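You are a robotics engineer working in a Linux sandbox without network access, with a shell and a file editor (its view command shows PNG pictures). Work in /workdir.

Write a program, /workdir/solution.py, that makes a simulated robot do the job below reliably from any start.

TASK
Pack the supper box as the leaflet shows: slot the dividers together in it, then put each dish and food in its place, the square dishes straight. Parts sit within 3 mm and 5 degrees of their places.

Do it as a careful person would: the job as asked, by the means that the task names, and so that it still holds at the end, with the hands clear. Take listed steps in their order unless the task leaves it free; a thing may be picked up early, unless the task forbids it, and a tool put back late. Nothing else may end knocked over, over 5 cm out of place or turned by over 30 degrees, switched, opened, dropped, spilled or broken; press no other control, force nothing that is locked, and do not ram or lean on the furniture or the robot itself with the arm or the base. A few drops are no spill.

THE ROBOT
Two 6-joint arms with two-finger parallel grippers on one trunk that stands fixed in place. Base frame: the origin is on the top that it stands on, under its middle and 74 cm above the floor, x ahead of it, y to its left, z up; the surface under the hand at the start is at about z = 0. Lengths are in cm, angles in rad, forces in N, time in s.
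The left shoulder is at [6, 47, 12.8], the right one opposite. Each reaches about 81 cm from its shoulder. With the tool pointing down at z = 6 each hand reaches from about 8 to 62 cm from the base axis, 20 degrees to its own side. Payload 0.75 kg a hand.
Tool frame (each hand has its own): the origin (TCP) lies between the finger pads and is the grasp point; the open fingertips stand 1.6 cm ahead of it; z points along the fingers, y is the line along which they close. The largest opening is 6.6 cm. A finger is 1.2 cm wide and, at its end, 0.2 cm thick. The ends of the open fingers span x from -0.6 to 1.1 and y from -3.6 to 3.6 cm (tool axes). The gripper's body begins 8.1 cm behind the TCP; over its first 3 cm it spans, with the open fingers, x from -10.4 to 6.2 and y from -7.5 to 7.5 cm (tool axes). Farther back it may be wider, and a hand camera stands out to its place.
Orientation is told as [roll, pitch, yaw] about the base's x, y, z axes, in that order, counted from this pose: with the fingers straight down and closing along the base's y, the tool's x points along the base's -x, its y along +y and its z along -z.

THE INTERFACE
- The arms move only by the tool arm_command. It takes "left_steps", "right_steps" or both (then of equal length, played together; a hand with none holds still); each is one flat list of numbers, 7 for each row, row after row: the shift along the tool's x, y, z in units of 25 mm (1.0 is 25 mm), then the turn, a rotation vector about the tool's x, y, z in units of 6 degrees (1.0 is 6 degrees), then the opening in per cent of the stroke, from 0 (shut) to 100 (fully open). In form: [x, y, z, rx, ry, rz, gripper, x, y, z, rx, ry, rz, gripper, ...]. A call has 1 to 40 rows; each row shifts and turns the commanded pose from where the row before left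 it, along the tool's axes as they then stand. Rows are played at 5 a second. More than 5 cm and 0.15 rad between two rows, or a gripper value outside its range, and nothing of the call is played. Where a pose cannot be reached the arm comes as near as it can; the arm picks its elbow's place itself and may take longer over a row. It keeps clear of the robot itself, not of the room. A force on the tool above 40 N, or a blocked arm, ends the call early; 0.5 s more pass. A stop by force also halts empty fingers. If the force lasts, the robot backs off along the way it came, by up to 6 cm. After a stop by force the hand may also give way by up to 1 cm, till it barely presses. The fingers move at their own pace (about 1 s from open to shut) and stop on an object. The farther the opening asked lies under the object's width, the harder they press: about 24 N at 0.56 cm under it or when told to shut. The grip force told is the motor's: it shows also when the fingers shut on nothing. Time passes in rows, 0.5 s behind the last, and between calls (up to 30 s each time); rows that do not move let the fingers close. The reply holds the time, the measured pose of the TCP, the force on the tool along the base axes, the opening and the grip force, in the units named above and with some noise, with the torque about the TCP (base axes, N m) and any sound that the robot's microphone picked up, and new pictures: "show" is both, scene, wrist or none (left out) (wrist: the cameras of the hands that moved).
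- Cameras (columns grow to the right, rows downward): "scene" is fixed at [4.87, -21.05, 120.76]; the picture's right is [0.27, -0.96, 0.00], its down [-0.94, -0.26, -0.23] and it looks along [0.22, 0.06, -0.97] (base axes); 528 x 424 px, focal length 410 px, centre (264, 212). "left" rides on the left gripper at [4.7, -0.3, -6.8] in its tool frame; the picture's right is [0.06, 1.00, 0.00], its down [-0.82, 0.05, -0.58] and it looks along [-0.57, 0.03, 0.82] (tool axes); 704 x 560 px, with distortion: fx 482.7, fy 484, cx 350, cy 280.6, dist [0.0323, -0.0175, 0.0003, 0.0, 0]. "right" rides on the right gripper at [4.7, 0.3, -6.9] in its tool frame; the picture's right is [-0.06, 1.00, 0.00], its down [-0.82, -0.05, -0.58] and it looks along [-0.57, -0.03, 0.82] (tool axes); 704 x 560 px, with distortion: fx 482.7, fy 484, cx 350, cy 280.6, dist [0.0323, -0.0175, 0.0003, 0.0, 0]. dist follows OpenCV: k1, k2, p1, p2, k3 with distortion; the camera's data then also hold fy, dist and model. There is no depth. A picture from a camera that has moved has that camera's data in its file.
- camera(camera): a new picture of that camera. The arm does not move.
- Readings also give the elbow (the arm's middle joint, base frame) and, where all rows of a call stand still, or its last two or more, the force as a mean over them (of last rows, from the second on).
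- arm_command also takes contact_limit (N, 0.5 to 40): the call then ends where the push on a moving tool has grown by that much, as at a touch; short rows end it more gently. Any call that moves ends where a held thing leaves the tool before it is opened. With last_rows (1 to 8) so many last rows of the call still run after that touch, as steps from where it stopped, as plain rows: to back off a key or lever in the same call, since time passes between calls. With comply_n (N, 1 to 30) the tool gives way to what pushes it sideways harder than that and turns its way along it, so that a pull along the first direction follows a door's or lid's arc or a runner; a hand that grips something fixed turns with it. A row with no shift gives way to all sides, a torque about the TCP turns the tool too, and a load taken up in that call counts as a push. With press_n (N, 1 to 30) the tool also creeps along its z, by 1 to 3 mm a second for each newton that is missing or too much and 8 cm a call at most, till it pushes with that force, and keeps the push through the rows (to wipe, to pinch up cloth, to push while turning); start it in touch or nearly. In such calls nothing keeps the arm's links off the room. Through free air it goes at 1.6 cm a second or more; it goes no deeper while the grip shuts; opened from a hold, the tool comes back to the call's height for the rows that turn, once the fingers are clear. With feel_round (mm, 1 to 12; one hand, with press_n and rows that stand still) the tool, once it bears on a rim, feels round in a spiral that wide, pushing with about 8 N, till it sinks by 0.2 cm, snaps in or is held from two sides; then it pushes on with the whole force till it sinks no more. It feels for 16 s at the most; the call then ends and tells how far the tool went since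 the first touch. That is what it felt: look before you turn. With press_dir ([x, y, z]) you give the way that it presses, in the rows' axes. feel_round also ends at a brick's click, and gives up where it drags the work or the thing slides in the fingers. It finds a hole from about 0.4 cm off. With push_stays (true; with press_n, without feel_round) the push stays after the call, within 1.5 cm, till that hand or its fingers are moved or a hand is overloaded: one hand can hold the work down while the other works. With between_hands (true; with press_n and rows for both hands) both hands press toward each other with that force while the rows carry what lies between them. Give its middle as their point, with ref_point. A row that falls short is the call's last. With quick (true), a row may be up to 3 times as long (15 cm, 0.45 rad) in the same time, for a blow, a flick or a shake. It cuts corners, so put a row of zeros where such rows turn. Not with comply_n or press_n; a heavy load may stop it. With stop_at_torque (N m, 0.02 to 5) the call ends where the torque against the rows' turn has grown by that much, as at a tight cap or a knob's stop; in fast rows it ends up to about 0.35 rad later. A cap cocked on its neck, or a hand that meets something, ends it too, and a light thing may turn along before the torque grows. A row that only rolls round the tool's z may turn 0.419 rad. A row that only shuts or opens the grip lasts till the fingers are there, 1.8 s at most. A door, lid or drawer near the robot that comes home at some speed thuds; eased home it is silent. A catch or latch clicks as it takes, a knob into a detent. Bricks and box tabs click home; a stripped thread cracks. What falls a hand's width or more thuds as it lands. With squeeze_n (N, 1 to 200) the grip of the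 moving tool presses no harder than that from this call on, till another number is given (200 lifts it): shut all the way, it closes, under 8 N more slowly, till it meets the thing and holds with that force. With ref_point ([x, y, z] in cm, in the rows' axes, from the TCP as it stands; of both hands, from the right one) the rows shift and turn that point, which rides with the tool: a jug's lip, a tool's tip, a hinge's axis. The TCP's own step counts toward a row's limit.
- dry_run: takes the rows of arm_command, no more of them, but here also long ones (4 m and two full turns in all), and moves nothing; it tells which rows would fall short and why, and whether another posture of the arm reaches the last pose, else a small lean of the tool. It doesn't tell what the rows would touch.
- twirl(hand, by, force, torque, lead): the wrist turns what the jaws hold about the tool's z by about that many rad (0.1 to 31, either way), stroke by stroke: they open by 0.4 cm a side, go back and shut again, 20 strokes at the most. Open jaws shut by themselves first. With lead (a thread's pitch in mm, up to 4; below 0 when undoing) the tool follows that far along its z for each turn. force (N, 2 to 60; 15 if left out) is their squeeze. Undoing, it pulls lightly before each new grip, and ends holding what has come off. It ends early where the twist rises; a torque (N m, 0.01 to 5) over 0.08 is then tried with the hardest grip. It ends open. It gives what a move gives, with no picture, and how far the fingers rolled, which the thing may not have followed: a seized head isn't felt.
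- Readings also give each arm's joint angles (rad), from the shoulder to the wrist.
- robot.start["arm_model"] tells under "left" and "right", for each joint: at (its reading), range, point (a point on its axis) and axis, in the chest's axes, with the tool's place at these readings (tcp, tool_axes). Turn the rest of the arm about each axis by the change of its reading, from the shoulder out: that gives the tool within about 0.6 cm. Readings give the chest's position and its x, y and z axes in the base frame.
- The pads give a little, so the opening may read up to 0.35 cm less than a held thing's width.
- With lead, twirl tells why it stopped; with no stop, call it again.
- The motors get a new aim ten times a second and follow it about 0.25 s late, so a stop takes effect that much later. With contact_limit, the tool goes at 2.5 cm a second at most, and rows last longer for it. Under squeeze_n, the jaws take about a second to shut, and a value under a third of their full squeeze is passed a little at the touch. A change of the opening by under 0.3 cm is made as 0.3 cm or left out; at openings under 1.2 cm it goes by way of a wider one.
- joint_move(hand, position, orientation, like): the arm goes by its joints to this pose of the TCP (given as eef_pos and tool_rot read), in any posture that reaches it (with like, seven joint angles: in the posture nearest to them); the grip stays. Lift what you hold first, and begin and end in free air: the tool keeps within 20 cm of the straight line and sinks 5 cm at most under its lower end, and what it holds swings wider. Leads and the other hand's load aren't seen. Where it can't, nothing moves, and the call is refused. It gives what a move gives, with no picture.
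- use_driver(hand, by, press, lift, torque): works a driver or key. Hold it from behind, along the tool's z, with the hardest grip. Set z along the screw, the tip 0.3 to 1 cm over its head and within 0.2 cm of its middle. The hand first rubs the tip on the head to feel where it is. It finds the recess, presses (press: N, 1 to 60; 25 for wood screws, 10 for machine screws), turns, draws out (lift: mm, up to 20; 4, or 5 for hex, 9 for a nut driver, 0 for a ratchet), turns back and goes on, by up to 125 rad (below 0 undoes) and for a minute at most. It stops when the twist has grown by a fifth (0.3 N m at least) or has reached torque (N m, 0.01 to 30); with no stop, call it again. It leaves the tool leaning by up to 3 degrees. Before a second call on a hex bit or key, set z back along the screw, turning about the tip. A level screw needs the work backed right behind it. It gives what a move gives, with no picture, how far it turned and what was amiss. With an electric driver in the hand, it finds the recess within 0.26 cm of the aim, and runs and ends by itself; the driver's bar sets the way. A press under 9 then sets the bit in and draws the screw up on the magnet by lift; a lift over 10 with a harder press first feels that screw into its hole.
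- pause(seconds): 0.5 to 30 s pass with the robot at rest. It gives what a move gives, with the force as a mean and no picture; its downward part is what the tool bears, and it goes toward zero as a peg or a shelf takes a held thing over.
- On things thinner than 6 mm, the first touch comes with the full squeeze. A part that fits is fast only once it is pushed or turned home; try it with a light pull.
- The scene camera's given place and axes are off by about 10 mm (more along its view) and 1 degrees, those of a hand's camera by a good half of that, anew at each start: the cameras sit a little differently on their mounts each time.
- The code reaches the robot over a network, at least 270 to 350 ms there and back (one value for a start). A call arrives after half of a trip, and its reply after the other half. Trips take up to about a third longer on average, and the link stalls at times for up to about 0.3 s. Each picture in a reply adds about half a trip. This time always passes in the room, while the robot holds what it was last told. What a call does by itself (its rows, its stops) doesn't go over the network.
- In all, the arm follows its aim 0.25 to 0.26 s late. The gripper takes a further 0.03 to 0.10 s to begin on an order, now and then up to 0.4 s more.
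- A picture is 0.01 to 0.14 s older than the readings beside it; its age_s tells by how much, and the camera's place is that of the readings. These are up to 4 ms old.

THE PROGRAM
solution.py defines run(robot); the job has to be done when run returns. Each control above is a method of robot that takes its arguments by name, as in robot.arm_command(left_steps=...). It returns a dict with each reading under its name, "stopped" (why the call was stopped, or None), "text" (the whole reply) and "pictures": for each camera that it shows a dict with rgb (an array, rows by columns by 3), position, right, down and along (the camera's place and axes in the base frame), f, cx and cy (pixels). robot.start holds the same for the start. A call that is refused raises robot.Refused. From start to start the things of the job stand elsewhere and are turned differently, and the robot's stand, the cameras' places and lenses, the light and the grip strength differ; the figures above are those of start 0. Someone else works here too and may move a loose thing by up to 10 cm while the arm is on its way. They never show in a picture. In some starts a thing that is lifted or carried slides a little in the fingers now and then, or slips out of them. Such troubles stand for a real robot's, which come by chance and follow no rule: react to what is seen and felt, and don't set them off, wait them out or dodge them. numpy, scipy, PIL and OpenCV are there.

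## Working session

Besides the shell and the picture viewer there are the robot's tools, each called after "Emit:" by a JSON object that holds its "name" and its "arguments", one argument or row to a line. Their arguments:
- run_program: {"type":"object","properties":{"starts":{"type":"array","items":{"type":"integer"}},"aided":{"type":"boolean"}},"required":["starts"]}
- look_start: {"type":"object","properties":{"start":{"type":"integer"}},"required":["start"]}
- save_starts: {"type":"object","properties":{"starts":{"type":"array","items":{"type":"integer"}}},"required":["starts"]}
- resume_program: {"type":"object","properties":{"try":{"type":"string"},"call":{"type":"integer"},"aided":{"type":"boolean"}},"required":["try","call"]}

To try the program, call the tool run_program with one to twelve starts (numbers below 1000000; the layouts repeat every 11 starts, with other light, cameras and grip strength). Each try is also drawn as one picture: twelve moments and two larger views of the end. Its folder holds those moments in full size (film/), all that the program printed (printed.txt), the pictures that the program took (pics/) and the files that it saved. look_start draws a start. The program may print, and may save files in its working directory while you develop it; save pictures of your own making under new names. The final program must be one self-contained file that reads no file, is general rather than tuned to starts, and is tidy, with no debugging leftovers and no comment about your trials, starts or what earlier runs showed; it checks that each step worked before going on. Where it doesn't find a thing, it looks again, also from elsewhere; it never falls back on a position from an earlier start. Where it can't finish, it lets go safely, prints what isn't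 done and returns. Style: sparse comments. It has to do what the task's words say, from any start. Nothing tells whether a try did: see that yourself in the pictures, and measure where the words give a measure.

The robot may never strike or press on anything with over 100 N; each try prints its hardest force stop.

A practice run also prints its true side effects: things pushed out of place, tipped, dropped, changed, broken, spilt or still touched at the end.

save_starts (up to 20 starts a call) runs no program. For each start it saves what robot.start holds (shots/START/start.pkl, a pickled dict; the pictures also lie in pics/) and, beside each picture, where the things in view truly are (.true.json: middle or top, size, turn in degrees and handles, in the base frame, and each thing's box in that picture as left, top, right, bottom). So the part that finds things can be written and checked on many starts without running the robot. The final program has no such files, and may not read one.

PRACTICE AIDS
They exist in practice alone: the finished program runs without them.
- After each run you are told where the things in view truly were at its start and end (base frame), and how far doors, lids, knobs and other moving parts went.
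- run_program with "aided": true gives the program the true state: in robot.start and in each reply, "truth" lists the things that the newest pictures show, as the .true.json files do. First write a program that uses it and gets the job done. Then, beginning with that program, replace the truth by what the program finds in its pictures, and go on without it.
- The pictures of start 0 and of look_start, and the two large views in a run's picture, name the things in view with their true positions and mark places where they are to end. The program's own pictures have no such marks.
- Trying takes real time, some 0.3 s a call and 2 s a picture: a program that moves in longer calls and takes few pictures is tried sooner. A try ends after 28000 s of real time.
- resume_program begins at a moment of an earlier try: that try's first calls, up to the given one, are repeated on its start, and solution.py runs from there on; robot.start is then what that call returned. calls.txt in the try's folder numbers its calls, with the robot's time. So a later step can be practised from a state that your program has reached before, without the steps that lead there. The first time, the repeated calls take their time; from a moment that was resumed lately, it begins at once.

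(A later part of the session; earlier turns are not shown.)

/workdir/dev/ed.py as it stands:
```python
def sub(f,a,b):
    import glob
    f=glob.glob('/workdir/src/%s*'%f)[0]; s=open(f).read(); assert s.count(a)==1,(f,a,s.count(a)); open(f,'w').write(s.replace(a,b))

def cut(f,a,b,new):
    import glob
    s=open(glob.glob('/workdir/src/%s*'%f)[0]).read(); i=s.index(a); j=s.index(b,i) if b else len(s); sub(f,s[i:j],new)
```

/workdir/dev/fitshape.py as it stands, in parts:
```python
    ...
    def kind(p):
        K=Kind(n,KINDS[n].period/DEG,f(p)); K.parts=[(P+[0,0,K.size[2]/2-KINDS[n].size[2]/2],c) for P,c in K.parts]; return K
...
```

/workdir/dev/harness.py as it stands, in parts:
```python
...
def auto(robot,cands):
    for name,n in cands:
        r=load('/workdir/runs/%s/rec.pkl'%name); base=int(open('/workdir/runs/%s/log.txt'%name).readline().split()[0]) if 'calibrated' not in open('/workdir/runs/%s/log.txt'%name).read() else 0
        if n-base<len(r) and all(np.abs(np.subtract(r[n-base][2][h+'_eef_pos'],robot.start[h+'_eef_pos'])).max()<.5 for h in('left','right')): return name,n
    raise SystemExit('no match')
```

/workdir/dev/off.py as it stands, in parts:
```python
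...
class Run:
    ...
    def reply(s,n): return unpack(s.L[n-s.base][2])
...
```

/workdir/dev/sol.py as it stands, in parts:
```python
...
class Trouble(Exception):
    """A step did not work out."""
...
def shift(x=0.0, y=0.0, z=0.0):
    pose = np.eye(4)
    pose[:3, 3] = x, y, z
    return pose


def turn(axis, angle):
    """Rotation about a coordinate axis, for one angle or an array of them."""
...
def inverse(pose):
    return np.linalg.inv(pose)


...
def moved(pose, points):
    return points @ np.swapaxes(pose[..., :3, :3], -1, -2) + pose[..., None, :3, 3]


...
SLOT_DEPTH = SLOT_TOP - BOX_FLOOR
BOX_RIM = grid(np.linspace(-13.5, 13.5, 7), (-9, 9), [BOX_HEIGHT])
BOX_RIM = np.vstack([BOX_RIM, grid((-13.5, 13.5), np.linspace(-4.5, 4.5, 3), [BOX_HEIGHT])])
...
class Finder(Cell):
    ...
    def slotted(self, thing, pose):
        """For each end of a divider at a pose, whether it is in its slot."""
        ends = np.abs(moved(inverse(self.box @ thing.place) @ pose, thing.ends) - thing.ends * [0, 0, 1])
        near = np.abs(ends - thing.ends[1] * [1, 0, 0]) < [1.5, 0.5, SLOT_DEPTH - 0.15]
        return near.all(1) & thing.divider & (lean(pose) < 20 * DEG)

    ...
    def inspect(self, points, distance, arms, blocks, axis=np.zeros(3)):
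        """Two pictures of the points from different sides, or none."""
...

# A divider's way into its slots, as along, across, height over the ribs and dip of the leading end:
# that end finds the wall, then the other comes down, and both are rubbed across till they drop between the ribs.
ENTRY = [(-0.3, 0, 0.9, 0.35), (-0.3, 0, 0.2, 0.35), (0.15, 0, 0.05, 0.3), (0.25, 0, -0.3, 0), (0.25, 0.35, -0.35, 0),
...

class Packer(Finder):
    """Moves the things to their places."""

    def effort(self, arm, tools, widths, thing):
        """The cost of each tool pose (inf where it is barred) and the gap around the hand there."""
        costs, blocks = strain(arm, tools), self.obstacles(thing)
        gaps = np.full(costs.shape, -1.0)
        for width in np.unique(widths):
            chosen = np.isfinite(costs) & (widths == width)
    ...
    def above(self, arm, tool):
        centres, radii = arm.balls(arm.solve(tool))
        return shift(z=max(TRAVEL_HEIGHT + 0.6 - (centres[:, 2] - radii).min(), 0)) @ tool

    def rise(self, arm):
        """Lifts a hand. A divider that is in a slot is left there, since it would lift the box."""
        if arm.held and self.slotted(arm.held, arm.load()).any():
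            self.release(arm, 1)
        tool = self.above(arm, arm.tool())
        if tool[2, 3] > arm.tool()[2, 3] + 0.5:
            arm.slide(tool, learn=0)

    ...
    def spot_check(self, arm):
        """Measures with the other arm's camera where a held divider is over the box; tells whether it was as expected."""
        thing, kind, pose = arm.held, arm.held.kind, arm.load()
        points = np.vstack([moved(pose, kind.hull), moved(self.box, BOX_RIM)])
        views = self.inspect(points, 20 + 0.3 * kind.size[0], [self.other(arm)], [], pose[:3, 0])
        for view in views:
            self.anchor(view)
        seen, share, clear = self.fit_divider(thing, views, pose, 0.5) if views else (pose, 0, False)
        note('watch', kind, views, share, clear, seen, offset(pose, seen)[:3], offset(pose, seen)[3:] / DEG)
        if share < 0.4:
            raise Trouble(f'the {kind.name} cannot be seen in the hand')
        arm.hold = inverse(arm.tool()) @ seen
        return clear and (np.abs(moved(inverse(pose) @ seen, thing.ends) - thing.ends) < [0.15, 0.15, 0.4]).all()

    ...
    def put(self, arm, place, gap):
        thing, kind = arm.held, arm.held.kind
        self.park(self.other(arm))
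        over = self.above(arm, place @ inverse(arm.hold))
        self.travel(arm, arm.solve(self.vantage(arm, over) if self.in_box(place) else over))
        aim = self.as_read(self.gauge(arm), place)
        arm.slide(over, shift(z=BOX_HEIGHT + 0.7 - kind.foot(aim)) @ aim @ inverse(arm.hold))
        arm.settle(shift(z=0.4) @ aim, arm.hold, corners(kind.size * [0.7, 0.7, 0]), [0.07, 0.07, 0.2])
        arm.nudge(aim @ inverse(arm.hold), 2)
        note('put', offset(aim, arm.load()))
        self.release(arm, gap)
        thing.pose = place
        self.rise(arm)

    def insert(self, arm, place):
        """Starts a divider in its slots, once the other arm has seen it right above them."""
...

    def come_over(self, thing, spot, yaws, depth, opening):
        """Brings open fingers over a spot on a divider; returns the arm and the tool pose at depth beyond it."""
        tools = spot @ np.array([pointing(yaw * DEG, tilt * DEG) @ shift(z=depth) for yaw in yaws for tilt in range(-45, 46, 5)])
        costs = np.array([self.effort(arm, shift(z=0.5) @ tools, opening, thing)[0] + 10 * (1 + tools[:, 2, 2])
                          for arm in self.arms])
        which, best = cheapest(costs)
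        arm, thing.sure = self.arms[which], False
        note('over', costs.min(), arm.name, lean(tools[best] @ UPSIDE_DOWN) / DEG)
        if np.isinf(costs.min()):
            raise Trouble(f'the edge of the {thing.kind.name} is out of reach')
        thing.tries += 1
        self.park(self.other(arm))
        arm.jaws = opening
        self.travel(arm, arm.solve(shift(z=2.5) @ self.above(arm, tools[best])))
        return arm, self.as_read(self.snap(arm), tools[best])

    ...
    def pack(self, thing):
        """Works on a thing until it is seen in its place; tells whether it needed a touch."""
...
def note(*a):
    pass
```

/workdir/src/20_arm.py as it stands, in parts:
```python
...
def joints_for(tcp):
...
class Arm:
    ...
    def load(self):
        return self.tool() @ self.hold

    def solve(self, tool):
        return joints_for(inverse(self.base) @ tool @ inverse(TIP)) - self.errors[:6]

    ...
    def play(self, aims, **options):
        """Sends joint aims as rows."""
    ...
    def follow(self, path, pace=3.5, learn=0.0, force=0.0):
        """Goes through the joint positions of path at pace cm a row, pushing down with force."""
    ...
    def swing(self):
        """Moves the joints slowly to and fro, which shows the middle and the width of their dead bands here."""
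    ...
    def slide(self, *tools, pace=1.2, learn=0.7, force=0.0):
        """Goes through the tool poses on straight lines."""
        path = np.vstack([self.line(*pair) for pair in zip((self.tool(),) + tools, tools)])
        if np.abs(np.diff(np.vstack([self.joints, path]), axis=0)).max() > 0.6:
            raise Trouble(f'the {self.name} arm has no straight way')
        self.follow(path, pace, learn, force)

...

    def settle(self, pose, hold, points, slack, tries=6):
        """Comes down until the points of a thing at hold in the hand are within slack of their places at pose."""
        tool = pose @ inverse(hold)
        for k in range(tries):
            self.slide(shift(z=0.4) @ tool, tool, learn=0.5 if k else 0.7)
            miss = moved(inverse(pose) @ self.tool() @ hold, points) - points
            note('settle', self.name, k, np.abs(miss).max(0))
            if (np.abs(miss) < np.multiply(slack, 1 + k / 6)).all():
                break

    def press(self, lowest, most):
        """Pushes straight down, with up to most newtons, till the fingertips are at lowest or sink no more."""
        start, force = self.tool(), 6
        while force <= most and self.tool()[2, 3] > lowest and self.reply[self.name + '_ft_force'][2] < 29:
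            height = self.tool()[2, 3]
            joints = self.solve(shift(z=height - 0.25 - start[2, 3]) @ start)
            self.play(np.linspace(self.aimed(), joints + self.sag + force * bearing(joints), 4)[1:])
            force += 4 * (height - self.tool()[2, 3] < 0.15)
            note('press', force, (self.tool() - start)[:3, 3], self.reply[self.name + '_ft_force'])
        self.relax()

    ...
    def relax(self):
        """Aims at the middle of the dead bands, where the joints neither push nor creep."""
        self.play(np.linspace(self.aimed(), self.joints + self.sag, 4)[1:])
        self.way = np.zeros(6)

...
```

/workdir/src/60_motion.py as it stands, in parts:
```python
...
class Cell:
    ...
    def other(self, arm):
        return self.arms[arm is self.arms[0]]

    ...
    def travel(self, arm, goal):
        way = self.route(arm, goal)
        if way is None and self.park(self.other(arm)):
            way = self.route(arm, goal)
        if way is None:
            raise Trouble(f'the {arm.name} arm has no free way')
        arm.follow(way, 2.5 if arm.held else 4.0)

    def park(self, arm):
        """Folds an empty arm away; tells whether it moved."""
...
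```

```bash
cd /workdir; cat src/70_job.py src/90_run.py; cat dev/harness.py dev/x3.py dev/off.py dev/ed.py; ls runs w
```

```text
# ---------------------------------------------------------------- the job

def grips(width, height, depth, offsets=(0,), attitude=np.eye(4), fee=0.0):
    """Tool poses in a thing's frame that reach depth beyond a point at height, with their widths and costs."""
    return [(attitude @ shift(along, 0, height) @ pointing(0, tilt * DEG) @ shift(z=depth), width,
             fee + ((tilt + 7 * along) / (15 if along else 35)) ** 2)
            for along in offsets for tilt in (0, 15, -15, 30, -30, 40, -40, 50, -50)]


class Thing:
    """Something to be packed: its place in the box, the ways to grip it, and where it was last seen."""

    def __init__(self, kind, x, y, raised, squeeze, ways, yaw=0.0):
        self.kind, self.squeeze = kind, squeeze
        self.place = flat(x, y, yaw, BOX_FLOOR + raised + kind.size[2] / 2)
        self.spins = turn(Z, np.arange(0, 6.28, kind.period or 15 * DEG))
        if kind is RADISH:
            self.spins = np.vstack([self.spins, self.spins @ UPSIDE_DOWN])
        tools, self.widths, self.fees = map(np.array, zip(*ways))
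        self.grips = self.spins @ tools[:, None]
        self.divider = kind in (LONG_DIVIDER, SHORT_DIVIDER)
        # A divider is let go while it still stands proud, and only from a grip at its middle.
        self.drop = shift(z=2.4 * self.divider)
        self.ends = grid((-kind.size[0] / 2, kind.size[0] / 2), [0], [-kind.size[2] / 2])
        self.pose, self.sure, self.done, self.tries = None, False, False, 0


def supper():
    """The things in the order of the leaflet."""
    def dish_grips(width, rim, depth):
        return grips(width, rim, depth) + grips(width - 0.2, 0, 0.4, attitude=UPSIDE_DOWN, fee=6)

    def slice_grips(kind):
        return grips(kind.size[1], 0.3, 0.25) + grips(kind.size[0], 0.3, 0.25, attitude=turn(Z, np.pi / 2), fee=0.7)

    def round_grips(width, height):
        return grips(width, height, 0.3) + grips(width, -height, 0.3, attitude=UPSIDE_DOWN, fee=6)

    strip = grips(0.6, 0.5, 0.7, (0, 6, -6))
    column, row, dish_floor = 9.2, 4.65, 0.52
    return [Thing(LONG_DIVIDER, 0, 0, 0, 200, strip),
            Thing(SHORT_DIVIDER, -4.6, 0, 0, 200, strip, np.pi / 2),
            Thing(SHORT_DIVIDER, 4.6, 0, 0, 200, strip, np.pi / 2),
            Thing(GREEN_DISH, column, row, 0, 10, dish_grips(5.6, 0.9, 0.6)),
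            Thing(WHITE_DISH, 0, row, 0, 10, dish_grips(5.6, 0.9, 0.6)),
            Thing(BOWL, -column, row, 0, 10, dish_grips(5.3, 1.25, 0.8)),
            Thing(OMELETTE, column, row, dish_floor, 4, slice_grips(OMELETTE)),
            Thing(SALMON, 0, row, dish_floor, 4, slice_grips(SALMON)),
            Thing(RADISH, -column, row, dish_floor, 4, grips(3.5, 0.85, 0.3)),
            Thing(SWEET, column, -row, 0, 4, round_grips(4.8, -0.3)),
            Thing(POT, 0, -row, 0, 8, round_grips(3.75, -0.15)),
            Thing(RICE, -column, -row, 0, 4, round_grips(5.25, -0.1))]


def strain(arm, tools):
    """How hard it is for an arm to come down to each tool pose; inf where it cannot."""
    joints, slant = arm.solve(np.array([tools, shift(z=TRAVEL_HEIGHT) @ tools])), np.abs(tools[..., 2, 1])
    good = within_limits(joints).all(0) & (np.ptp(joints, axis=0).max(-1) < 1) & (slant < 0.45)
    return np.where(good, stiffness(joints).sum(0) + 20 * slant ** 2, np.inf)


def stiffness(joints):
    """A cost that grows toward the ends of the joints' ranges."""
    return np.exp(np.minimum(np.abs(joints - (JOINT_LOW + JOINT_HIGH) / 2) - (JOINT_HIGH - JOINT_LOW) / 2, 1) / 0.15).sum(-1)


def cheapest(costs):
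    return np.unravel_index(np.argmin(costs), np.shape(costs))


class Finder(Cell):
    """Keeps track of the box and the things."""

    def __init__(self, robot):
        super().__init__(robot)
        self.things, self.fixtures = supper(), []

    def obstacles(self, but=None, sure=False):
        things = [thing for thing in self.things if thing is not but and thing.pose is not None and thing.sure >= sure]
        return (carried(self.box, BOX_WALLS) + self.fixtures
                + [part for thing in things for part in carried(thing.pose, thing.kind.blocks)])

    def in_box(self, pose):
        return (np.abs((inverse(self.box) @ pose)[:2, 3]) < np.array(BOX_INSIDE) / 2 + 1).all()

    def miss(self, thing):
        """The shift and turn of a thing from its place."""
        steps = np.array([offset(self.box @ thing.place @ spin, thing.pose) for spin in thing.spins])
        return steps[length(steps[:, 3:]).argmin()]

    def slotted(self, thing, pose):
        """For each end of a divider at a pose, whether it is in its slot."""
        ends = np.abs(moved(inverse(self.box @ thing.place) @ pose, thing.ends) - thing.ends * [0, 0, 1])
        near = np.abs(ends - thing.ends[1] * [1, 0, 0]) < [1.5, 0.5, SLOT_DEPTH - 0.15]
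        return near.all(1) & thing.divider & (lean(pose) < 20 * DEG)

    def in_place(self, thing):
        """What has been put right more often is judged by limits nearer to those of the task."""
        step, slack = self.miss(thing), min(0.14 + 0.035 * thing.tries, 0.29)
        note('miss', thing.kind.name, step[:3], step[3:] / DEG, thing.tries)
        if thing.divider:
            return self.slotted(thing, thing.pose).all() and moved(thing.pose, thing.ends)[:, 2].max() < BOX_FLOOR + slack
        return (length(step[:2]) < slack and abs(step[2]) < 0.4 and length(step[3:5]) < 12 * DEG
                and abs(step[5]) * bool(thing.kind.period) < 16 * slack * DEG)

    def awkwardness(self, box):
        """How hard the places are to reach; the box looks the same from both ends."""
        return sum(min((strain(arm, box @ thing.place @ thing.grips).min(1) + thing.fees * thing.widths).min()
                       for arm in self.arms) for thing in self.things[3:])

    def take_stock(self):
        """Calibrates, then notes where everything seems to be."""
        views = self.calibrate() or self.calibrate() or self.calibrate()
        if not views:
            raise Trouble('the arms could not be calibrated on the box')
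        self.box = min(self.box, self.box @ turn(Z, np.pi), key=self.awkwardness)
        leaflet, share = spot_leaflet(views)
        if share < 0.6:
            views = self.survey(3, views)
            leaflet, share = spot_leaflet(views)
        note('leaflet', leaflet, share)
        stand = carried(leaflet, LEAFLET_STAND)
        if share > 0.4:
            self.furniture = stand + PANTRY_CORNERS
        taken = [(self.box, np.array([14.4, 9.9, BOX_HEIGHT]))] + stand + PANTRY_CORNERS + POLE + STANDS
        for _, pose in BOARD.spot(views, taken, 2)[:1]:
            self.fixtures += carried(pose, BOARD.blocks)
        for score, pose in FULL_RACK.spot(views, taken, 4)[:1]:
            note('rack', pose, score)
            self.fixtures += carried(pose, [RACK])
            taken += carried(pose, FULL_RACK.blocks)
            for thing, (_, y) in zip(self.things, RACK_SLOTS):
                thing.pose = pose @ shift(y=y)
        found = [(score, thing, pose) for thing in self.things[3:] for score, pose in thing.kind.spot(views, taken, 6)]
        for _, thing, pose in sorted(found, key=first, reverse=True):
            if thing.pose is None and all(other.pose is None or length((other.pose - pose)[:2, 3]) > 3
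                                          for other in self.things):
                thing.pose = pose
        for thing in self.things[3:]:
            try:
                self.locate(thing)
            except Trouble as trouble:
                print(f'Taking stock: {trouble}.')

    def anchor(self, view):
        """Corrects the camera pose of a picture by the box in it."""
        screens = [part for thing in self.things if thing.pose is not None and not thing.divider
                   for part in carried(thing.pose, thing.kind.blocks)]
        screens += [(arm.load(), arm.held.kind.size / 2) for arm in self.arms if arm.held]
        screens = carried(inverse(self.box), screens)
        divided = all(thing.pose is not None and self.in_box(thing.pose) for thing in self.things[:3])
        seen, share, matches = refine(self.box, [0.4, 0.4, 0.15, 0.005, 0.005, 0.012], (25, 12, 6, 3, 3), [(view, view.camera)],
                                      functools.partial(match_box, blocks=screens, divided=divided))
        step = offset(self.box, seen)
        note('anchor', view, share, matches[0].sought, step[:3], step[3:] / DEG)
        if share < 0.4 or length(step[:2]) > 1 or abs(step[5]) > 3 * DEG:
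            self.find_box()
            raise Trouble('the box was not where it had been')
        view.correction = self.box @ inverse(seen)

    def fit_divider(self, thing, views, pose, across):
        """Fits a divider at the box, leaving out what is as black as it: the rim, the outside and the other dividers."""
        for view in views:
            for at, half in carried(self.box, BOX_WALLS):
                outside = (view.camera - at)[:2, 3] @ (at - self.box)[:2, 3] > 0
                view.cover([(at, half) if outside else (shift(z=half[2] - 0.05) @ at, half * [1, 1, 0.02])])
            for other in self.things[:3]:
                if other is not thing and other.done:
                    view.cover(carried(other.pose, other.kind.blocks))
        return thing.kind.fit_strip(views, pose, across, self.obstacles(thing))

    def as_read(self, view, pose):
        """Where a pose in the box lies by the readings of the arm that took the picture."""
        if self.in_box(pose):
            self.anchor(view)
        return inverse(view.correction) @ pose

    def move_box(self, box):
        for thing in self.things:
            if thing.pose is not None and self.in_box(thing.pose):
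                thing.pose = box @ inverse(self.box) @ thing.pose
        self.box = box

    def find_box(self):
        arms = [arm for arm in self.nearer(self.box[:3, 3]) if not arm.held]
        for spread in (1, 1.5):
            views = self.inspect(moved(self.box, BOX_RIM * [spread, spread, 1]), 32 * spread, arms, [])
            for start in filter(np.any, [self.box, spot_box(views)]) if views else ():
                start = start @ turn(Z, np.pi * (start[:2, 0] @ self.box[:2, 0] < 0))
                box, share, _ = refine(start, [2, 2, 0, 0, 0, 0.1], (45, 25, 12, 6, 3, 3),
                                       [(view, view.camera) for view in views], match_box, 0.1)
                note('find_box', share, offset(self.box, box))
                if share > 0.6:
                    return self.move_box(box)
        raise Trouble('the box was not found again')

    def inspect(self, points, distance, arms, blocks, axis=np.zeros(3)):
        """Two pictures of the points from different sides, or none."""
        for elevation, farther in ((60, 8), (35, 22)):
            for arm in arms:
                self.park(self.other(arm))
                top = self.look(arm, points, (distance, distance + farther), (elevation, 90), blocks)
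                side = top and self.look(arm, points, (distance, distance + 20), (35, 75), blocks, top, axis)
                if side:
                    return [top, side]
        return []

    def examine(self, thing, pose):
        """Looks for a thing at and around a pose; tells whether it is there."""
        kind, blocks, boxed = thing.kind, self.obstacles(thing, sure=not thing.divider), self.in_box(pose)
        views = self.inspect(moved(pose, corners(kind.size + [1.5, 1.5, 0])), 18 + 0.45 * kind.size[0],
                             self.nearer(pose[:3, 3]), blocks, pose[:3, 0] * thing.divider)
        if not views:
            return False
        for view in views if boxed else ():
            self.anchor(view)
        if self.slotted(thing, pose).any():
            upright = flat(*pose[:2, 3], heading(pose), pose[2, 3]) @ turn(Y, -np.arcsin(pose[2, 0]))
            fits = [self.fit_divider(thing, views, start, 0.2) for start in (upright, self.box @ thing.place)]
            options = [(share * kind.colouring(views, found, blocks), found) for found, share, _ in fits]
        else:
            options = [kind.confirm(views, pose, blocks)]
        if max(options, key=first)[0] < (0.5 if boxed else 0.75):
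            options += kind.spot(views, blocks, 2, length(MAP - pose[:3, 3]) < 14)
        score, found = max(options, key=first)
        note('examine', kind, views, score, found)
        if score < 0.4:
            return False
        thing.pose, thing.sure = found, length((found - pose)[:3, 3]) < 3
        drift = np.mean([offset(self.box, inverse(view.correction) @ self.box) for view in views], 0)
        self.move_box(self.box @ flat(*drift[[0, 1, 5]] / 2))
        return True

    def guesses(self, thing):
        """Where a thing may be: where it was last, else nearby, else anywhere on the table."""
        last = thing.pose
        if last is not None:
            yield last
        for count in (0, 2, 4)[last is None:]:
            views = self.survey(count) if count else self.inspect(last[:3, 3] + grid((-12, 0, 12), (-12, 0, 12), [0]), 36,
                                                                  self.nearer(last[:3, 3]), [])
            spots = thing.kind.spot(views, self.obstacles(thing, sure=not thing.divider), 6) if views else []
            yield from [pose for score, pose in spots if score > 0.2][:1 + count]

    def locate(self, thing):
        empty = []
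        for pose in self.guesses(thing):
            if sum(length((pose - other)[:2, 3]) < 3 for other in empty) < 2:
                if self.examine(thing, pose):
                    return
                empty.append(pose)
        thing.pose = None
        raise Trouble(f'the {thing.kind.name} was not found')

    def pack_all(self):
        """Packs everything, then goes over it again until nothing needs a touch."""
        for thing in self.things:
            self.pack(thing)
        for _ in range(3):
            for thing in self.things:
                thing.tries += 1
            if not any([self.pack(thing) for thing in self.things if not thing.divider]):
                break

    def let_go(self, arm):
        """Sets down what an arm still holds and folds it away."""
        self.rise(arm)
        if arm.held:
            spot = self.relay(arm)
            if spot:
                self.put(arm, *spot)
            else:
                arm.press(0, 8)
                self.release(arm, 1)
                self.rise(arm)
        self.park(arm)


def run(robot):
    packer = Packer(robot)
    try:
        packer.take_stock()
        packer.pack_all()
        print('The supper box is packed.')
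    except Trouble as trouble:
        print(f'Giving up: {trouble}. Not in place:', ', '.join(thing.kind.name for thing in packer.things if not thing.done))
    for arm in packer.arms:
        try:
            packer.let_go(arm)
        except Trouble as trouble:
            print(f'The {arm.name} arm is not folded away: {trouble}.')
"""dev wrapper: logging, overlays, checkpoints"""
import sys,os,pickle,time,traceback,glob
sys.path.insert(0,'/workdir/dev')
import sol; from sol import *
from rec import Rec,Replay,load,unpack,End
import show
from mont import mont
np.set_printoptions(precision=2,suppress=True,linewidth=250)
NAMES={BOWL:"little blue bowl",WHITE_DISH:"square white dish",GREEN_DISH:"square green dish",RADISH:"simmered radish round",SALMON:"grilled salmon piece",OMELETTE:"rolled omelette slice",RICE:"moulded rice cake",POT:"lidded soy pot",SWEET:"pink bean sweet",LONG_DIVIDER:'long divider',SHORT_DIVIDER:'short divider'}
ARM=('errors','aim','sag','band','way','jaws','hold','width','gain')
def state(p):
    return dict(arms=[{**{k:getattr(a,k) for k in ARM},'held':a.held and p.things.index(a.held)} for a in p.arms],things=[{k:v for k,v in vars(t).items() if k in('pose','sure','tries','done')} for t in p.things],
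                rest={k:v for k,v in vars(p).items() if k not in('arms','things')})
def restore(p,S):
    for a,d in zip(p.arms,S['arms']):
        for k in ARM: setattr(a,k,d.get(k,np.zeros(6)))
        a.set_errors(d['errors']); a.held=None if d['held'] is None else p.things[d['held']]
    for t,d in zip(p.things,S['things']): vars(t).update(d if isinstance(d,dict) else dict(pose=d[0],sure=d[1]))
    vars(p).update(S['rest'])
def overlay(v,kind,pose):
    im=show.base(v); p=inverse(v.camera)@pose
    try:
        P,_,_=kind.outline(p,90); show.dots(im,project(v.lens,moved(p,P)),(255,255,0))
    except Exception: pass
    return im
class Log:
    def __init__(s,robot,base=0,pics=True):
        s.r=robot; s.f=open('log.txt','w'); s.base=base; s.p=None; s.t0=time.time(); s.k=0; s.pics=pics; os.makedirs('ov',exist_ok=True); os.makedirs('ck',exist_ok=True)
    def fmt(s,a):
        if isinstance(a,(View,Packer)): return ''
        if isinstance(a,Thing): return a.kind.name
        if isinstance(a,Kind): return a.name
        if isinstance(a,(float,np.floating)): return '%.2f'%a
        if isinstance(a,(list,tuple)): return ' '.join(s.fmt(b) for b in a)
        if isinstance(a,np.ndarray) and a.shape==(4,4): return '<%.2f %.2f %.2f y%.1f t%.1f>'%(*a[:3,3],heading(a)/DEG,lean(a)/DEG)
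        if isinstance(a,np.ndarray): return ' '.join(str(a).split())
        return str(a)
    def truth(s,kind,pose):
        s.d=None; T=[t for t in s.r.last.get('truth') or [] if t['name']==NAMES.get(kind)]; B=s.r.truth.get('lacquer supper box')
        if not T or not B or s.p.box is None: return ''
        tb=flat(*B['centre'][:2],B['yaw']*DEG); tb=tb@turn(Z,np.pi*(tb[:2,0]@s.p.box[:2,0]<0)); M=s.p.box@inverse(tb)
        t=min(T,key=lambda t:length(moved(M,np.array([t['centre']]))[0]-pose[:3,3])); tp=M@flat(*t['centre'][:2],t['yaw']*DEG,t['centre'][2]); per=kind.period/DEG
        s.d=level(pose)[:3,:3].T@(tp-pose)[:3,3]
        return ' TRUE d%s y%.1f t%d'%(s.fmt(level(pose)[:3,:3].T@(tp-pose)[:3,3]),((heading(tp)-heading(pose))/DEG+per/2)%per-per/2 if per else 0,t['tilt'])
    def __call__(s,tag,*a):
        n=s.base+s.r.n; line=s.fmt(a)
        kind=next((x for x in a if isinstance(x,Kind)),None); pose=next((x for x in a if isinstance(x,np.ndarray) and x.shape==(4,4)),None)
        views=[v for x in a for v in (x if isinstance(x,list) else [x]) if isinstance(v,View)]
        if kind and pose is not None:
            line+=s.truth(kind,pose)
            if views and s.pics: mont([show.text(overlay(v,kind,pose),'%d %s'%(n,tag)) for v in views],'ov/%03d_%s.jpg'%(n,tag),len(views))
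        if tag=='step': pickle.dump(state(a[0]),open('ck/%d.pkl'%n,'wb'))
        s.f.write('%d t%.0f r%.0f %s %s\n'%(n,s.r.last['time_s'],time.time()-s.t0,tag,' '.join(line.split()))); s.f.flush()
class Abort(BaseException): pass
def go(robot,resume=None,body=None,record=True,troubles=6,cheat=False):
    robot=Rec(robot) if record else robot; log=Log(robot,resume[1] if resume else 0); sol.note=log
    left=[troubles]
    def pr(*a):
        log('PRINT',*a); print(*a); left[0]-=1
        if left[0]<0: raise Abort()
    sol.print=pr
    init=Packer.__init__
    def hooked(p,r):
        log.p=p
        if resume:
            now=r.start; r.start=pickle.load(open('/workdir/runs/%s/start.pkl'%resume[0],'rb')); init(p,r)
            restore(p,pickle.load(open('/workdir/runs/%s/ck/%d.pkl'%resume,'rb')))
            for a in p.arms: a.read(now)
        else: init(p,r)
        pickle.dump(r.start,open('start.pkl','wb'))
    Packer.__init__=hooked
    if cheat:
        watch=Packer.watch
        def cheated(p,arm,*a):
            out=watch(p,arm,*a); pose=arm.tool()@arm.hold; log.truth(arm.held.kind,pose)
            if log.d is not None and abs(log.d[0])>.25: log('CHEAT',log.d); arm.hold=arm.hold@shift(log.d[0])
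            return out
        Packer.watch=cheated
    if resume: Packer.take_stock=lambda p:None
    try: body(Packer(robot)) if body else sol.run(robot)
    except Abort: log('ABORT')
    except Exception: log('CRASH',traceback.format_exc()); print(traceback.format_exc()[-600:])
    finally: Packer.__init__=init
def auto(robot,cands):
    for name,n in cands:
        r=load('/workdir/runs/%s/rec.pkl'%name); base=int(open('/workdir/runs/%s/log.txt'%name).readline().split()[0]) if 'calibrated' not in open('/workdir/runs/%s/log.txt'%name).read() else 0
        if n-base<len(r) and all(np.abs(np.subtract(r[n-base][2][h+'_eef_pos'],robot.start[h+'_eef_pos'])).max()<.5 for h in('left','right')): return name,n
    raise SystemExit('no match')
import sol; from sol import *
def insert(self, arm, place):
    note=sol.note
    thing, outward = arm.held, np.sign((place - arm.shoulder)[:2, 3] @ place[:2, 0])
    hover, *entry = [place @ shift(outward * along, across, SLOT_DEPTH + height+2) @ turn(Y, outward * dip / thing.ends[1, 0])
                     for along, across, height, dip in ENTRY]
    self.travel(arm, arm.solve(shift(z=1)@self.above(arm, hover @ inverse(arm.hold))))
    arm.swing(); arm.swing(); arm.swing()
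    E=lambda p:(moved(inverse(place) @ p, thing.ends) - thing.ends)
    for e in [hover,hover]+entry+[hover,hover]+entry[:3]:
        q=arm.joints; arm.slide(e @ inverse(arm.hold), learn=0.0, pace=0.25); g=arm.solve(e @ inverse(arm.hold))
        note('X err',E(arm.load())-E(e),'asked',(g-q)/DEG,'qerr',(arm.joints-g)/DEG)
    a=E(arm.load()); arm.relax(); note('X relax',E(arm.load())-a); arm.read(arm.robot.pause(seconds=15)); note('X creep',E(arm.load())-a)
    raise KeyboardInterrupt
def body(p):
    Packer.insert=insert
    try: p.pack(p.things[0])
    except KeyboardInterrupt: pass
"""offline: rebuild a Packer at a checkpoint of a run"""
import sys,os,pickle,glob,time
os.environ['OMP_NUM_THREADS']='1'
sys.path.insert(0,'/workdir/dev')
import harness,sol,show
from sol import *
from rec import load,unpack
from mont import mont
class Run:
    def __init__(s,name):
        s.dir=glob.glob('/workdir/runs/%s*'%name)[0]; s.L=load(s.dir+'/rec.pkl')
        n=int(open(s.dir+'/log.txt').readline().split()[0]); s.base=n if 'calibrated' not in open(s.dir+'/log.txt').read() else 0
        s.cks=sorted(int(os.path.basename(f)[:-4]) for f in glob.glob(s.dir+'/ck/*.pkl'))
    def reply(s,n): return unpack(s.L[n-s.base][2])
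    def packer(s,n):
        class R: start=pickle.load(open(s.dir+'/start.pkl','rb'))
        p=Packer(R); harness.restore(p,pickle.load(open(s.dir+'/ck/%d.pkl'%max([k for k in s.cks if k<=n] or s.cks[:1]),'rb')))
        for a in p.arms: a.read(s.L[n-s.base][2])
        return p
    def view(s,p,n):
        r=s.reply(n); name=list(r['pictures'])[0]; arm=p.arms[name=='right']
        for a in p.arms: a.read(r)
        v=View(arm,r['pictures'][name]['rgb']); v.mate=p.other(arm).joints; v.hide(p.other(arm)); v.n=n; v.truth=r.get('truth'); return v
    def shots(s,n,count): return [k for k in range(s.base+1,n+1) if s.L[k-s.base][2]['pictures']][-count:]
def stock_views(R):
    n=int([l for l in open(R.dir+'/log.txt') if ' calibrated ' in l][-1].split()[0]); p=R.packer(R.cks[0])
    V=[R.view(p,k) for k in R.shots(n,99)]
    T={}
    for r in R.L[:n+1]:
        for t in r[2].get('truth') or []: T[t['name']]=t
    return p,V,T
class _A: size=(704,560)
class V(View):
    camera=None
    def __init__(s,d): s.rgb,h,s.camera,s.lens,g=d; s.hidden=h.copy(); s.arm=_A(); s.arm.gain=g
KIND={k.name:k for k in harness.NAMES}
np.set_printoptions(precision=2,suppress=True,linewidth=200)
def sub(f,a,b):
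    import glob
    f=glob.glob('/workdir/src/%s*'%f)[0]; s=open(f).read(); assert s.count(a)==1,(f,a,s.count(a)); open(f,'w').write(s.replace(a,b))

def cut(f,a,b,new):
    import glob
    s=open(glob.glob('/workdir/src/%s*'%f)[0]).read(); i=s.index(a); j=s.index(b,i) if b else len(s); sub(f,s[i:j],new)
runs:
002_start1
003_start0
004_start6
004_start8
005_start19
005_start30
005_start8
006_start5
006_start8
007_start8
008_start8
009_start0
009_start5
010_start0
011_start0
012_start0
012_start3
013_start1
013_start10
013_start2
013_start4
013_start5
013_start6
013_start7
013_start8
013_start9
014_start1
015_start8
015_start9
016_start8
017_start8
018_start8
019_start8
020_start8
021_start0
021_start2
021_start6
021_start8
021_start9
022_start22
022_start23
022_start24
022_start25
022_start26
022_start27
022_start28
022_start29
022_start30
022_start31
022_start32
023_start26
024_start31
025_start33
025_start34
025_start35
025_start36
025_start37
025_start38
025_start39
025_start40
025_start41
025_start42
025_start43
026_start33
027_start40
028_start41
029_start44
029_start45
029_start46
029_start47
029_start48
029_start49
029_start50
029_start51
029_start52
029_start53
029_start54
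030_start44
031_start44

w:
a.png
a.txt
b.png
c.png
cal1.0.pkl
cal2.2.pkl
col.pkl
e1.py
e10.py
e11.py
e12.py
e13.py
e14.py
e15.py
e16.py
e17.py
e18.py
e19.py
e2.py
e3.py
e4.py
e5.py
e6.py
e7.py
e8.py
e9.py
ex_a.pkl
ex_b.pkl
f.png
f.txt
fit6.pkl
fit8.pkl
fr.pkl
fr0.py
fr1.py
fr2.py
fr3.py
fr4.py
fr5.py
ins.py
ins2.py
joints.py
lay.py
leftA.png
m.jpg
m6.png
m8.png
map_021_start2.png
map_021_start9.png
o0.txt
o1.txt
o2.txt
o6.txt
o8.txt
rightA.png
scenesA.png
scenesB.png
sol_021.py
src_029
stiff.py
t1.py
t10.py
t11.py
t12.py
t13.py
t14.py
t14data.py
t15.py
t16.py
t17.py
t2.py
t3.py
t4.py
t5.py
t6.py
t6data.py
t7.py
t8.py
t9.py
tplan.py
tplan2.py
v1.jpg
v1.png
v_a.py
v_b.py
watch_33.pkl
watch_39.pkl
zoom.py
```

```bash
cd /workdir; cat w/fr5.py; echo ------; cat w/fr4.py; echo -----; cat dev/rec.py; cat dev/build.sh
```

```text
src=open('/workdir/w/fr4.py').read(); exec(src[:src.index('d=[]')]); exec(src[src.index('def ev'):src.index('for name,f in')])
F=np.diag([-1.,1,-1])
def rnd(T,dp,dr):
    T=T.copy()
    if dp: T[:3,3]=np.round(T[:3,3],dp)
    if dr: T[:3,:3]=Rotation.from_euler('xyz',np.round(Rotation.from_matrix(T[:3,:3]@F).as_euler('xyz'),dr)).as_matrix()@F
    return T
def build(row_r,call_r):
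    a.read(R.L[0][2]); aim=a.tcp.copy(); aim[:3,:3]=F; D=[]
    for k in range(1,len(R.L)):
        nm,kw,r=R.L[k][:3]; st=kw.get(a.name+'_steps'); A=[aim]
        for row in np.reshape(st or [],(-1,7)): A.append(rnd(A[-1]@motion(row[:6]*ROW_UNITS),*row_r))
        aim=rnd(A[-1],*call_r); a.read(r)
        D.append(dict(k=k,q=a.joints,A=joints_for(inverse(a.shoulder)@np.array(A)),bad=False,z=a.tcp[2,3]))
    return D
for rr,cr in (((0,0),(0,0)),((2,3),(0,0)),((2,4),(0,0)),((0,0),(2,3)),((0,0),(1,2)),((0,0),(1,3))): print(rr,cr,*ev(build(rr,cr)))
# the parked posture, again and again
D=build((0,0),(0,0))
for d in D:
    if len(d['A'])>3 and np.abs(d['q']-PARKED).max()<.05: print(d['k'],offset(links(d['A'][-1])[2],links(d['q'])[2])/[1,1,1,DEG,DEG,DEG])
------
exec(open('/workdir/w/fr1.py').read().split("out=pickle")[0])
src=open('/workdir/w/fr1.py').read(); exec(src[src.index('def grav'):src.index('if __name__')])
from scipy.optimize import least_squares
R=Run('029_start45'); p=R.packer(R.cks[0]); a=p.arms[1]
d=[]
for k in range(0,400):
    r=R.L[k][2]; a.read(r); d.append((np.array(r['right_joint angles'])[[0,1,3,4,5,6]]-a.joints)/DEG)
d=np.array(d); print(d[::60]); print('mean',np.median(d,0),'sd',d.std(0))
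def build(f):
    a.read(R.L[0][2]); aim=a.tcp; D=[]
    for k in range(1,len(R.L)):
        nm,kw,r=R.L[k][:3]; st=kw.get(a.name+'_steps'); A=[aim]
        for row in np.reshape(st or [],(-1,7)): A.append(A[-1]@motion(f(row[:6])))
        aim=A[-1]; a.read(r)
        D.append(dict(k=k,q=a.joints,A=joints_for(inverse(a.shoulder)@np.array(A)),bad=False,z=a.tcp[2,3]))
    return D
def ev(D):
    S=[samples(D,j) for j in range(6)]; byk={d['k']:d for d in D}
    A=[np.array([byk[x[4]]['A'][-1] for x in s]) for s in S]; Q=[np.array([x[0] for x in s]) for s in S]; W=[np.array([x[1] for x in s]) for s in S]
    G=[np.array([grav(x[0])[j] for x in s]) for j,s in enumerate(S)]; T=[links(a)[2] for a in A]; T0=links(D[0]['A'][0])[2]
    def res(e,full=False):
        E=T0@motion(e*[1,1,1,DEG,DEG,DEG])@inverse(T0); R=[]
        for j in range(6):
            y=(joints_for(E@T[j])-Q[j])[:,j]/DEG; w=W[j]; X=np.c_[w,G[j][:,2],np.abs(G[j][:,2])*w]
            c=np.linalg.lstsq(X,y,rcond=1e-4)[0]; R.append(y-X@c)
        return R if full else np.concatenate(R)
    e=least_squares(res,np.zeros(6),loss='soft_l1',f_scale=.1).x; return e,np.array([np.std(r) for r in res(e,True)])
for name,f in dict(plain=lambda r:r*ROW_UNITS,u2=lambda r:np.round(r,2)*ROW_UNITS,u3=lambda r:np.round(r,3)*ROW_UNITS,
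    rad3=lambda r:np.r_[np.round(r[:3]*2.5,2),np.round(r[3:]*6*DEG,3)],s105=lambda r:r*([2.5]*3+[.105]*3),s1047=lambda r:r*([2.5]*3+[.1047]*3)).items(): print(name,*ev(build(f)))
print(R.L[50][2]['text'][:900])
-----
"""dev wrapper: records calls and replies"""
import pickle, numpy as np, cv2, time, os
def pack(r):
    r=dict(r); r['pictures']={k:{**p,'rgb':cv2.imencode('.png',p['rgb'])[1]} for k,p in (r.get('pictures') or {}).items()}; return r
def unpack(r):
    r=dict(r); r['pictures']={k:{**p,'rgb':cv2.imdecode(p['rgb'],1)} for k,p in r['pictures'].items()}; return r
class Rec:
    def __init__(s,robot,name='rec.pkl'):
        s.robot=robot; s.start=robot.start; s.Refused=robot.Refused; s.f=open(name,'wb'); s.n=0; s.truth={}; s.note(robot.start)
        pickle.dump(('start',{},pack(robot.start)),s.f)
    def note(s,r):
        s.last=r
        for t in r.get('truth') or []: s.truth[t['name']]=t
    def __getattr__(s,name):
        if name.startswith('__'): raise AttributeError(name)
        def call(**k):
            r=getattr(s.robot,name)(**k); s.n+=1; s.note(r); pickle.dump((name,k,pack(r)),s.f); s.f.flush(); return r
        return call
def load(path):
    out=[]
    with open(path,'rb') as f:
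        while True:
            try: out.append(pickle.load(f))
            except (EOFError,pickle.UnpicklingError): return out
class End(BaseException): pass
class Replay:
    class Refused(Exception): pass
    def __init__(s,path,strict=True):
        s.L=load(path); s.start=unpack(s.L[0][2]); s.n=0; s.strict=strict; s.truth={}; s.note(s.start)
    note=Rec.note
    def __getattr__(s,name):
        if name.startswith('__'): raise AttributeError(name)
        def call(**k):
            s.n+=1
            if s.n>=len(s.L): raise End('end of record')
            nm,kk,r=s.L[s.n]
            if nm!=name or set(kk)!=set(k): raise End(f'diverged at {s.n}: {name} {list(k)} vs {nm} {list(kk)}')
            if s.strict:
                for a in k:
                    if a.endswith('_steps') and (len(k[a])!=len(kk[a]) or np.abs(np.array(k[a])-kk[a]).max()>.15): raise End(f'rows differ at {s.n}')
            r=unpack(r); s.note(r); return r
        return call
#!/bin/sh
cd /workdir; cat src/*.py > dev/sol.py
cat >> dev/sol.py <<'F'


def note(*a):
    pass
F
```

```bash
cd /workdir; sed -i "s/src\[:src.index('d=\[\]')\]/src[:src.index('\\\\nd=[]')]/; s/src\[src.index('def ev'):src.index('for name,f in')\]/S4[S4.index('def ev'):S4.index('for name,f in')]/; s/^src=open('\/workdir\/w\/fr4.py').read();/S4=src=open('\/workdir\/w\/fr4.py').read();/" w/fr5.py; head -1 w/fr5.py; sh dev/build.sh; timeout 500 python3 w/fr5.py 2>&1 | tail -30
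```

```text
S4=src=open('/workdir/w/fr4.py').read(); exec(src[:src.index('\nd=[]')]); exec(S4[S4.index('def ev'):S4.index('for name,f in')])
(0, 0) (0, 0) [ 0.2  -0.18 -0.66 -0.16  0.02 -0.48] [0.42 0.37 0.6  0.4  0.38 0.55]
(2, 3) (0, 0) [ 0.23 -0.03 -0.48  0.11  0.07 -0.52] [0.56 0.5  0.65 0.6  0.41 0.78]
(2, 4) (0, 0) [ 0.21 -0.24 -0.65 -0.21 -0.04 -0.48] [0.48 0.41 0.63 0.38 0.37 0.59]
(0, 0) (2, 3) [ 0.18 -0.2  -0.82 -0.42 -0.03 -0.37] [0.5  0.4  0.64 0.46 0.38 0.6 ]
(0, 0) (1, 2) [ 0.46 -0.06 -0.2   0.22  0.76 -1.3 ] [1.01 1.37 1.89 0.79 0.86 1.27]
(0, 0) (1, 3) [-0.01 -0.23 -0.93 -0.47 -0.24 -0.45] [0.75 0.51 0.95 0.44 0.5  0.79]
1 [-0.44  0.04 -0.37 -0.19  0.85 -0.3 ]
35 [ 0.15  0.13  0.07 -0.44  0.65 -0.61]
94 [ 0.28 -0.01 -0.1  -0.1   1.6  -0.35]
144 [-0.42  0.07 -0.32 -0.49  0.32 -0.  ]
165 [-0.48  0.01 -0.53 -0.57  0.23 -0.1 ]
181 [-0.69 -0.09 -0.58 -0.52 -0.02 -0.16]
201 [-0.38 -0.55 -0.23 -0.32  0.25 -0.21]
219 [-0.29 -0.26 -0.45 -0.29  0.59 -0.69]
241 [-0.49 -0.05 -0.11 -0.3   0.2  -0.42]
267 [-0.44 -0.27 -0.13 -0.31  0.47 -0.28]
285 [-0.56 -0.37 -0.4  -0.59  0.22 -0.09]
304 [-0.56 -0.23 -0.53 -0.58  0.01 -0.3 ]
324 [-0.49 -0.11 -0.38 -0.52  0.51 -0.34]
346 [-0.2  -0.37 -0.14 -0.39  0.45 -0.79]
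370 [-0.49 -0.02  0.   -0.62  0.19 -0.08]
392 [-0.53 -0.38 -0.54 -0.82  0.08 -0.34]
```

```bash
cd /workdir; cat > w/e20.py <<'E'
import sys; sys.path.insert(0,'/workdir/dev')
from ed import *
sub('60','''        arm.follow(way, 2.5 if arm.held else 4.0)
''','''        arm.follow(way, 2.5 if arm.held else 4.0)
        arm.swing()
''')
cut('20','    def settle(','    def press(','''    def feel(self, step, wiggle):
        """Shifts the aim slowly by step while the hand rolls to and fro by wiggle."""
        aims = [shift(*step * k / 40) @ self.aim @ turn(Z, wiggle * np.sin(k * np.pi / 4)) for k in range(1, 41)]
        self.play(joints_for(inverse(self.shoulder) @ aims))

    def settle(self, pose, hold, points, slack, way=(0, 0, -1)):
        """Comes along a way until the points of a thing at hold in the hand are within slack of their places at pose."""
        tool = pose @ inverse(hold)
        for k in range(6):
            self.slide(shift(*np.multiply(way, -0.6)) @ tool, tool, pace=0.4, learn=0.6)
            miss = moved(inverse(pose) @ self.tool() @ hold, points) - points
            note('settle', self.name, k, np.abs(miss).max(0))
            if (np.abs(miss) < np.multiply(slack, 1 + k / 6)).all():
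                break

''')
cut('80','\n# A divider\'s way','class Packer','\n')
cut('80','    def insert(','    def come_over(','''    def insert(self, arm, place):
        """Starts a divider in its slots: one end dips and finds the wall, so that the other clears the rim."""
        thing, span = arm.held, arm.held.ends[1, 0]
        lead = np.sign((place - arm.shoulder)[:2, 3] @ place[:2, 0])
        hover = place @ shift(-0.2 * lead, 0, SLOT_DEPTH + 1.2) @ turn(Y, 0.7 * lead / span)
        way = place[:3, :3] @ (0.4 * lead, 0, -1)
        self.travel(arm, arm.solve(self.above(arm, hover @ inverse(arm.hold))))
        arm.slide(shift(z=1.0) @ hover @ inverse(arm.hold))
        for k in range(6):
            agreed = self.spot_check(arm)
            arm.settle(hover, arm.hold, thing.ends, [0.1, 0.08, 0.15], way)
            note('hover', moved(inverse(hover) @ arm.load(), thing.ends) - thing.ends, agreed)
            if k and agreed:
                break
        arm.feel(1.9 * way, 0.3 / span / abs(arm.tool()[2, 2]))
        note('felt', lead, (inverse(place) @ arm.load())[:3, 3] - [0, 0, SLOT_DEPTH], arm.reply[arm.name + '_ft_force'])
        self.spot_check(arm)
        note('ends', moved(inverse(place) @ arm.load(), thing.ends) - thing.ends - [0, 0, SLOT_DEPTH])
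        if not self.slotted(thing, arm.load()).all():
            arm.slide(self.above(arm, arm.tool()), pace=0.5, learn=0)
            raise Trouble(f'the {thing.kind.name} did not enter its slots')
        arm.press((thing.drop @ place @ inverse(arm.hold))[2, 3] + 0.2, 22)
        self.spot_check(arm)
        note('pressed', moved(inverse(place) @ arm.load(), thing.ends) - thing.ends - [0, 0, SLOT_DEPTH])
        self.rise(arm)

''')
sub('80','''        thing, kind, pose = arm.held, arm.held.kind, arm.load()
        points = np.vstack([moved(pose, kind.hull), moved(self.box, BOX_RIM)])
        views = self.inspect(points, 20 + 0.3 * kind.size[0], [self.other(arm)], [], pose[:3, 0])
''','''        thing, kind = arm.held, arm.held.kind
        arm.relax()
        points = np.vstack([moved(arm.load(), kind.hull), moved(self.box, BOX_RIM)])
        views = self.inspect(points, 20 + 0.3 * kind.size[0], [self.other(arm)], [], arm.load()[:3, 0])
        pose = arm.load()
''')
E
python3 w/e20.py; sh dev/build.sh; cat > solution.py <<'E'
import sys; sys.path.insert(0,'/workdir/dev'); import harness
def body(p):
    for t in p.things[:3]: p.pack(t)
def run(robot): harness.go(robot,resume=harness.auto(robot,[('029_start44',107),('029_start45',107),('029_start47',109),('029_start51',108),('029_start50',105)]),body=body,troubles=3)
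E
grep -n "def park" -A8 src/60_motion.py | head -12
```

```text
71:    def park(self, arm):
72-        """Folds an empty arm away; tells whether it moved."""
73-        way = None if arm.held or np.abs(arm.joints - PARKED).max() < 0.1 else self.route(arm, PARKED)
74-        if way:
75-            arm.follow(way, 4.0)
76-        return bool(way)
77-
78-    def viewpoints(self, arm, points, distance, elevation, blocks=(), count=1500, targets=None):
79-        """Random joint positions that aim the camera at the targets, with the points that each sees."""
```

Emit:
{"name": "resume_program", "arguments": {
  "try": "029_start44",
  "call": 107,
  "aided": true
}}

```text
start 44: the program ran to its end; ended at 979 s after 264 calls; force stops 0; side effects: sb long is still touched; picture: runs/032_start44/film.png
truly, at the start (base frame, cm): lacquer supper box middle [37.7, -15.2, 2.2], turned -67.0 degrees; long divider middle [43.4, 18.2, 2.4], turned -99.0 degrees; short divider middle [34.5, 19.6, 2.4], turned -99.0 degrees; short divider middle [38.9, 18.9, 2.4], turned -99.0 degrees; little blue bowl middle [11.2, 3.5, 1.3], turned -157.0 degrees; square white dish middle [3.3, 16.6, 0.9], turned 41.0 degrees; square green dish middle [17.5, 17.6, 0.9], turned -172.0 degrees; simmered radish round middle [49.9, -35.9, 1.6], turned -104.0 degrees; grilled salmon piece middle [47.9, -42.1, 1.2], turned 10.0 degrees; rolled omelette slice middle [29.3, -63.6, 1.2], turned 0.0 degrees; moulded rice cake middle [20.5, -58.0, 1.9], turned 84.0 degrees; lidded soy pot middle [35.1, -45.0, 3.7], turned 158.0 degrees; pink bean sweet middle [42.5, -61.2, 1.6], turned -164.0 degrees; food board middle [32.4, -46.0, 0.6], turned -90.0 degrees; pickled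 plums jar middle [68.9, 44.0, 4.3], turned -78.0 degrees; rice seasoning jar middle [67.7, 35.0, 4.8], turned -96.0 degrees
truly, at the end (base frame, cm): lacquer supper box middle [37.8, -15.4, 4.6], turned -67.0 degrees; long divider middle [37.9, -15.3, 8.1], turned -67.0 degrees; short divider middle [34.3, 19.6, 2.4], turned -99.0 degrees; short divider middle [38.8, 18.9, 2.4], turned -99.0 degrees; little blue bowl middle [11.2, 3.5, 1.3], turned -157.0 degrees; square white dish middle [3.3, 16.6, 0.9], turned 41.0 degrees; square green dish middle [17.5, 17.6, 0.9], turned -172.0 degrees; simmered radish round middle [49.9, -35.9, 1.6], turned -104.0 degrees; grilled salmon piece middle [47.9, -42.1, 1.2], turned 10.0 degrees; rolled omelette slice middle [29.3, -63.6, 1.2], turned 0.0 degrees; moulded rice cake middle [20.5, -58.0, 1.9], turned 84.0 degrees; lidded soy pot middle [35.1, -45.0, 3.7], turned 158.0 degrees; pink bean sweet middle [42.5, -61.2, 1.6], turned -164.0 degrees; food board middle [32.4, -46.0, 0.6], turned -90.0 degrees; leaflet middle [65.6, -13.1, 13.3], turned -90.0 degrees; divider rack middle [38.8, 18.9, 0.8], turned -99.0 degrees
Packing the long divider: the long divider did not enter its slots.
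Packing the long divider: the long divider did not enter its slots.
Packing the long divider: the long divider did not enter its slots.
Packing the long divider: the long divider did not enter its slots.
```

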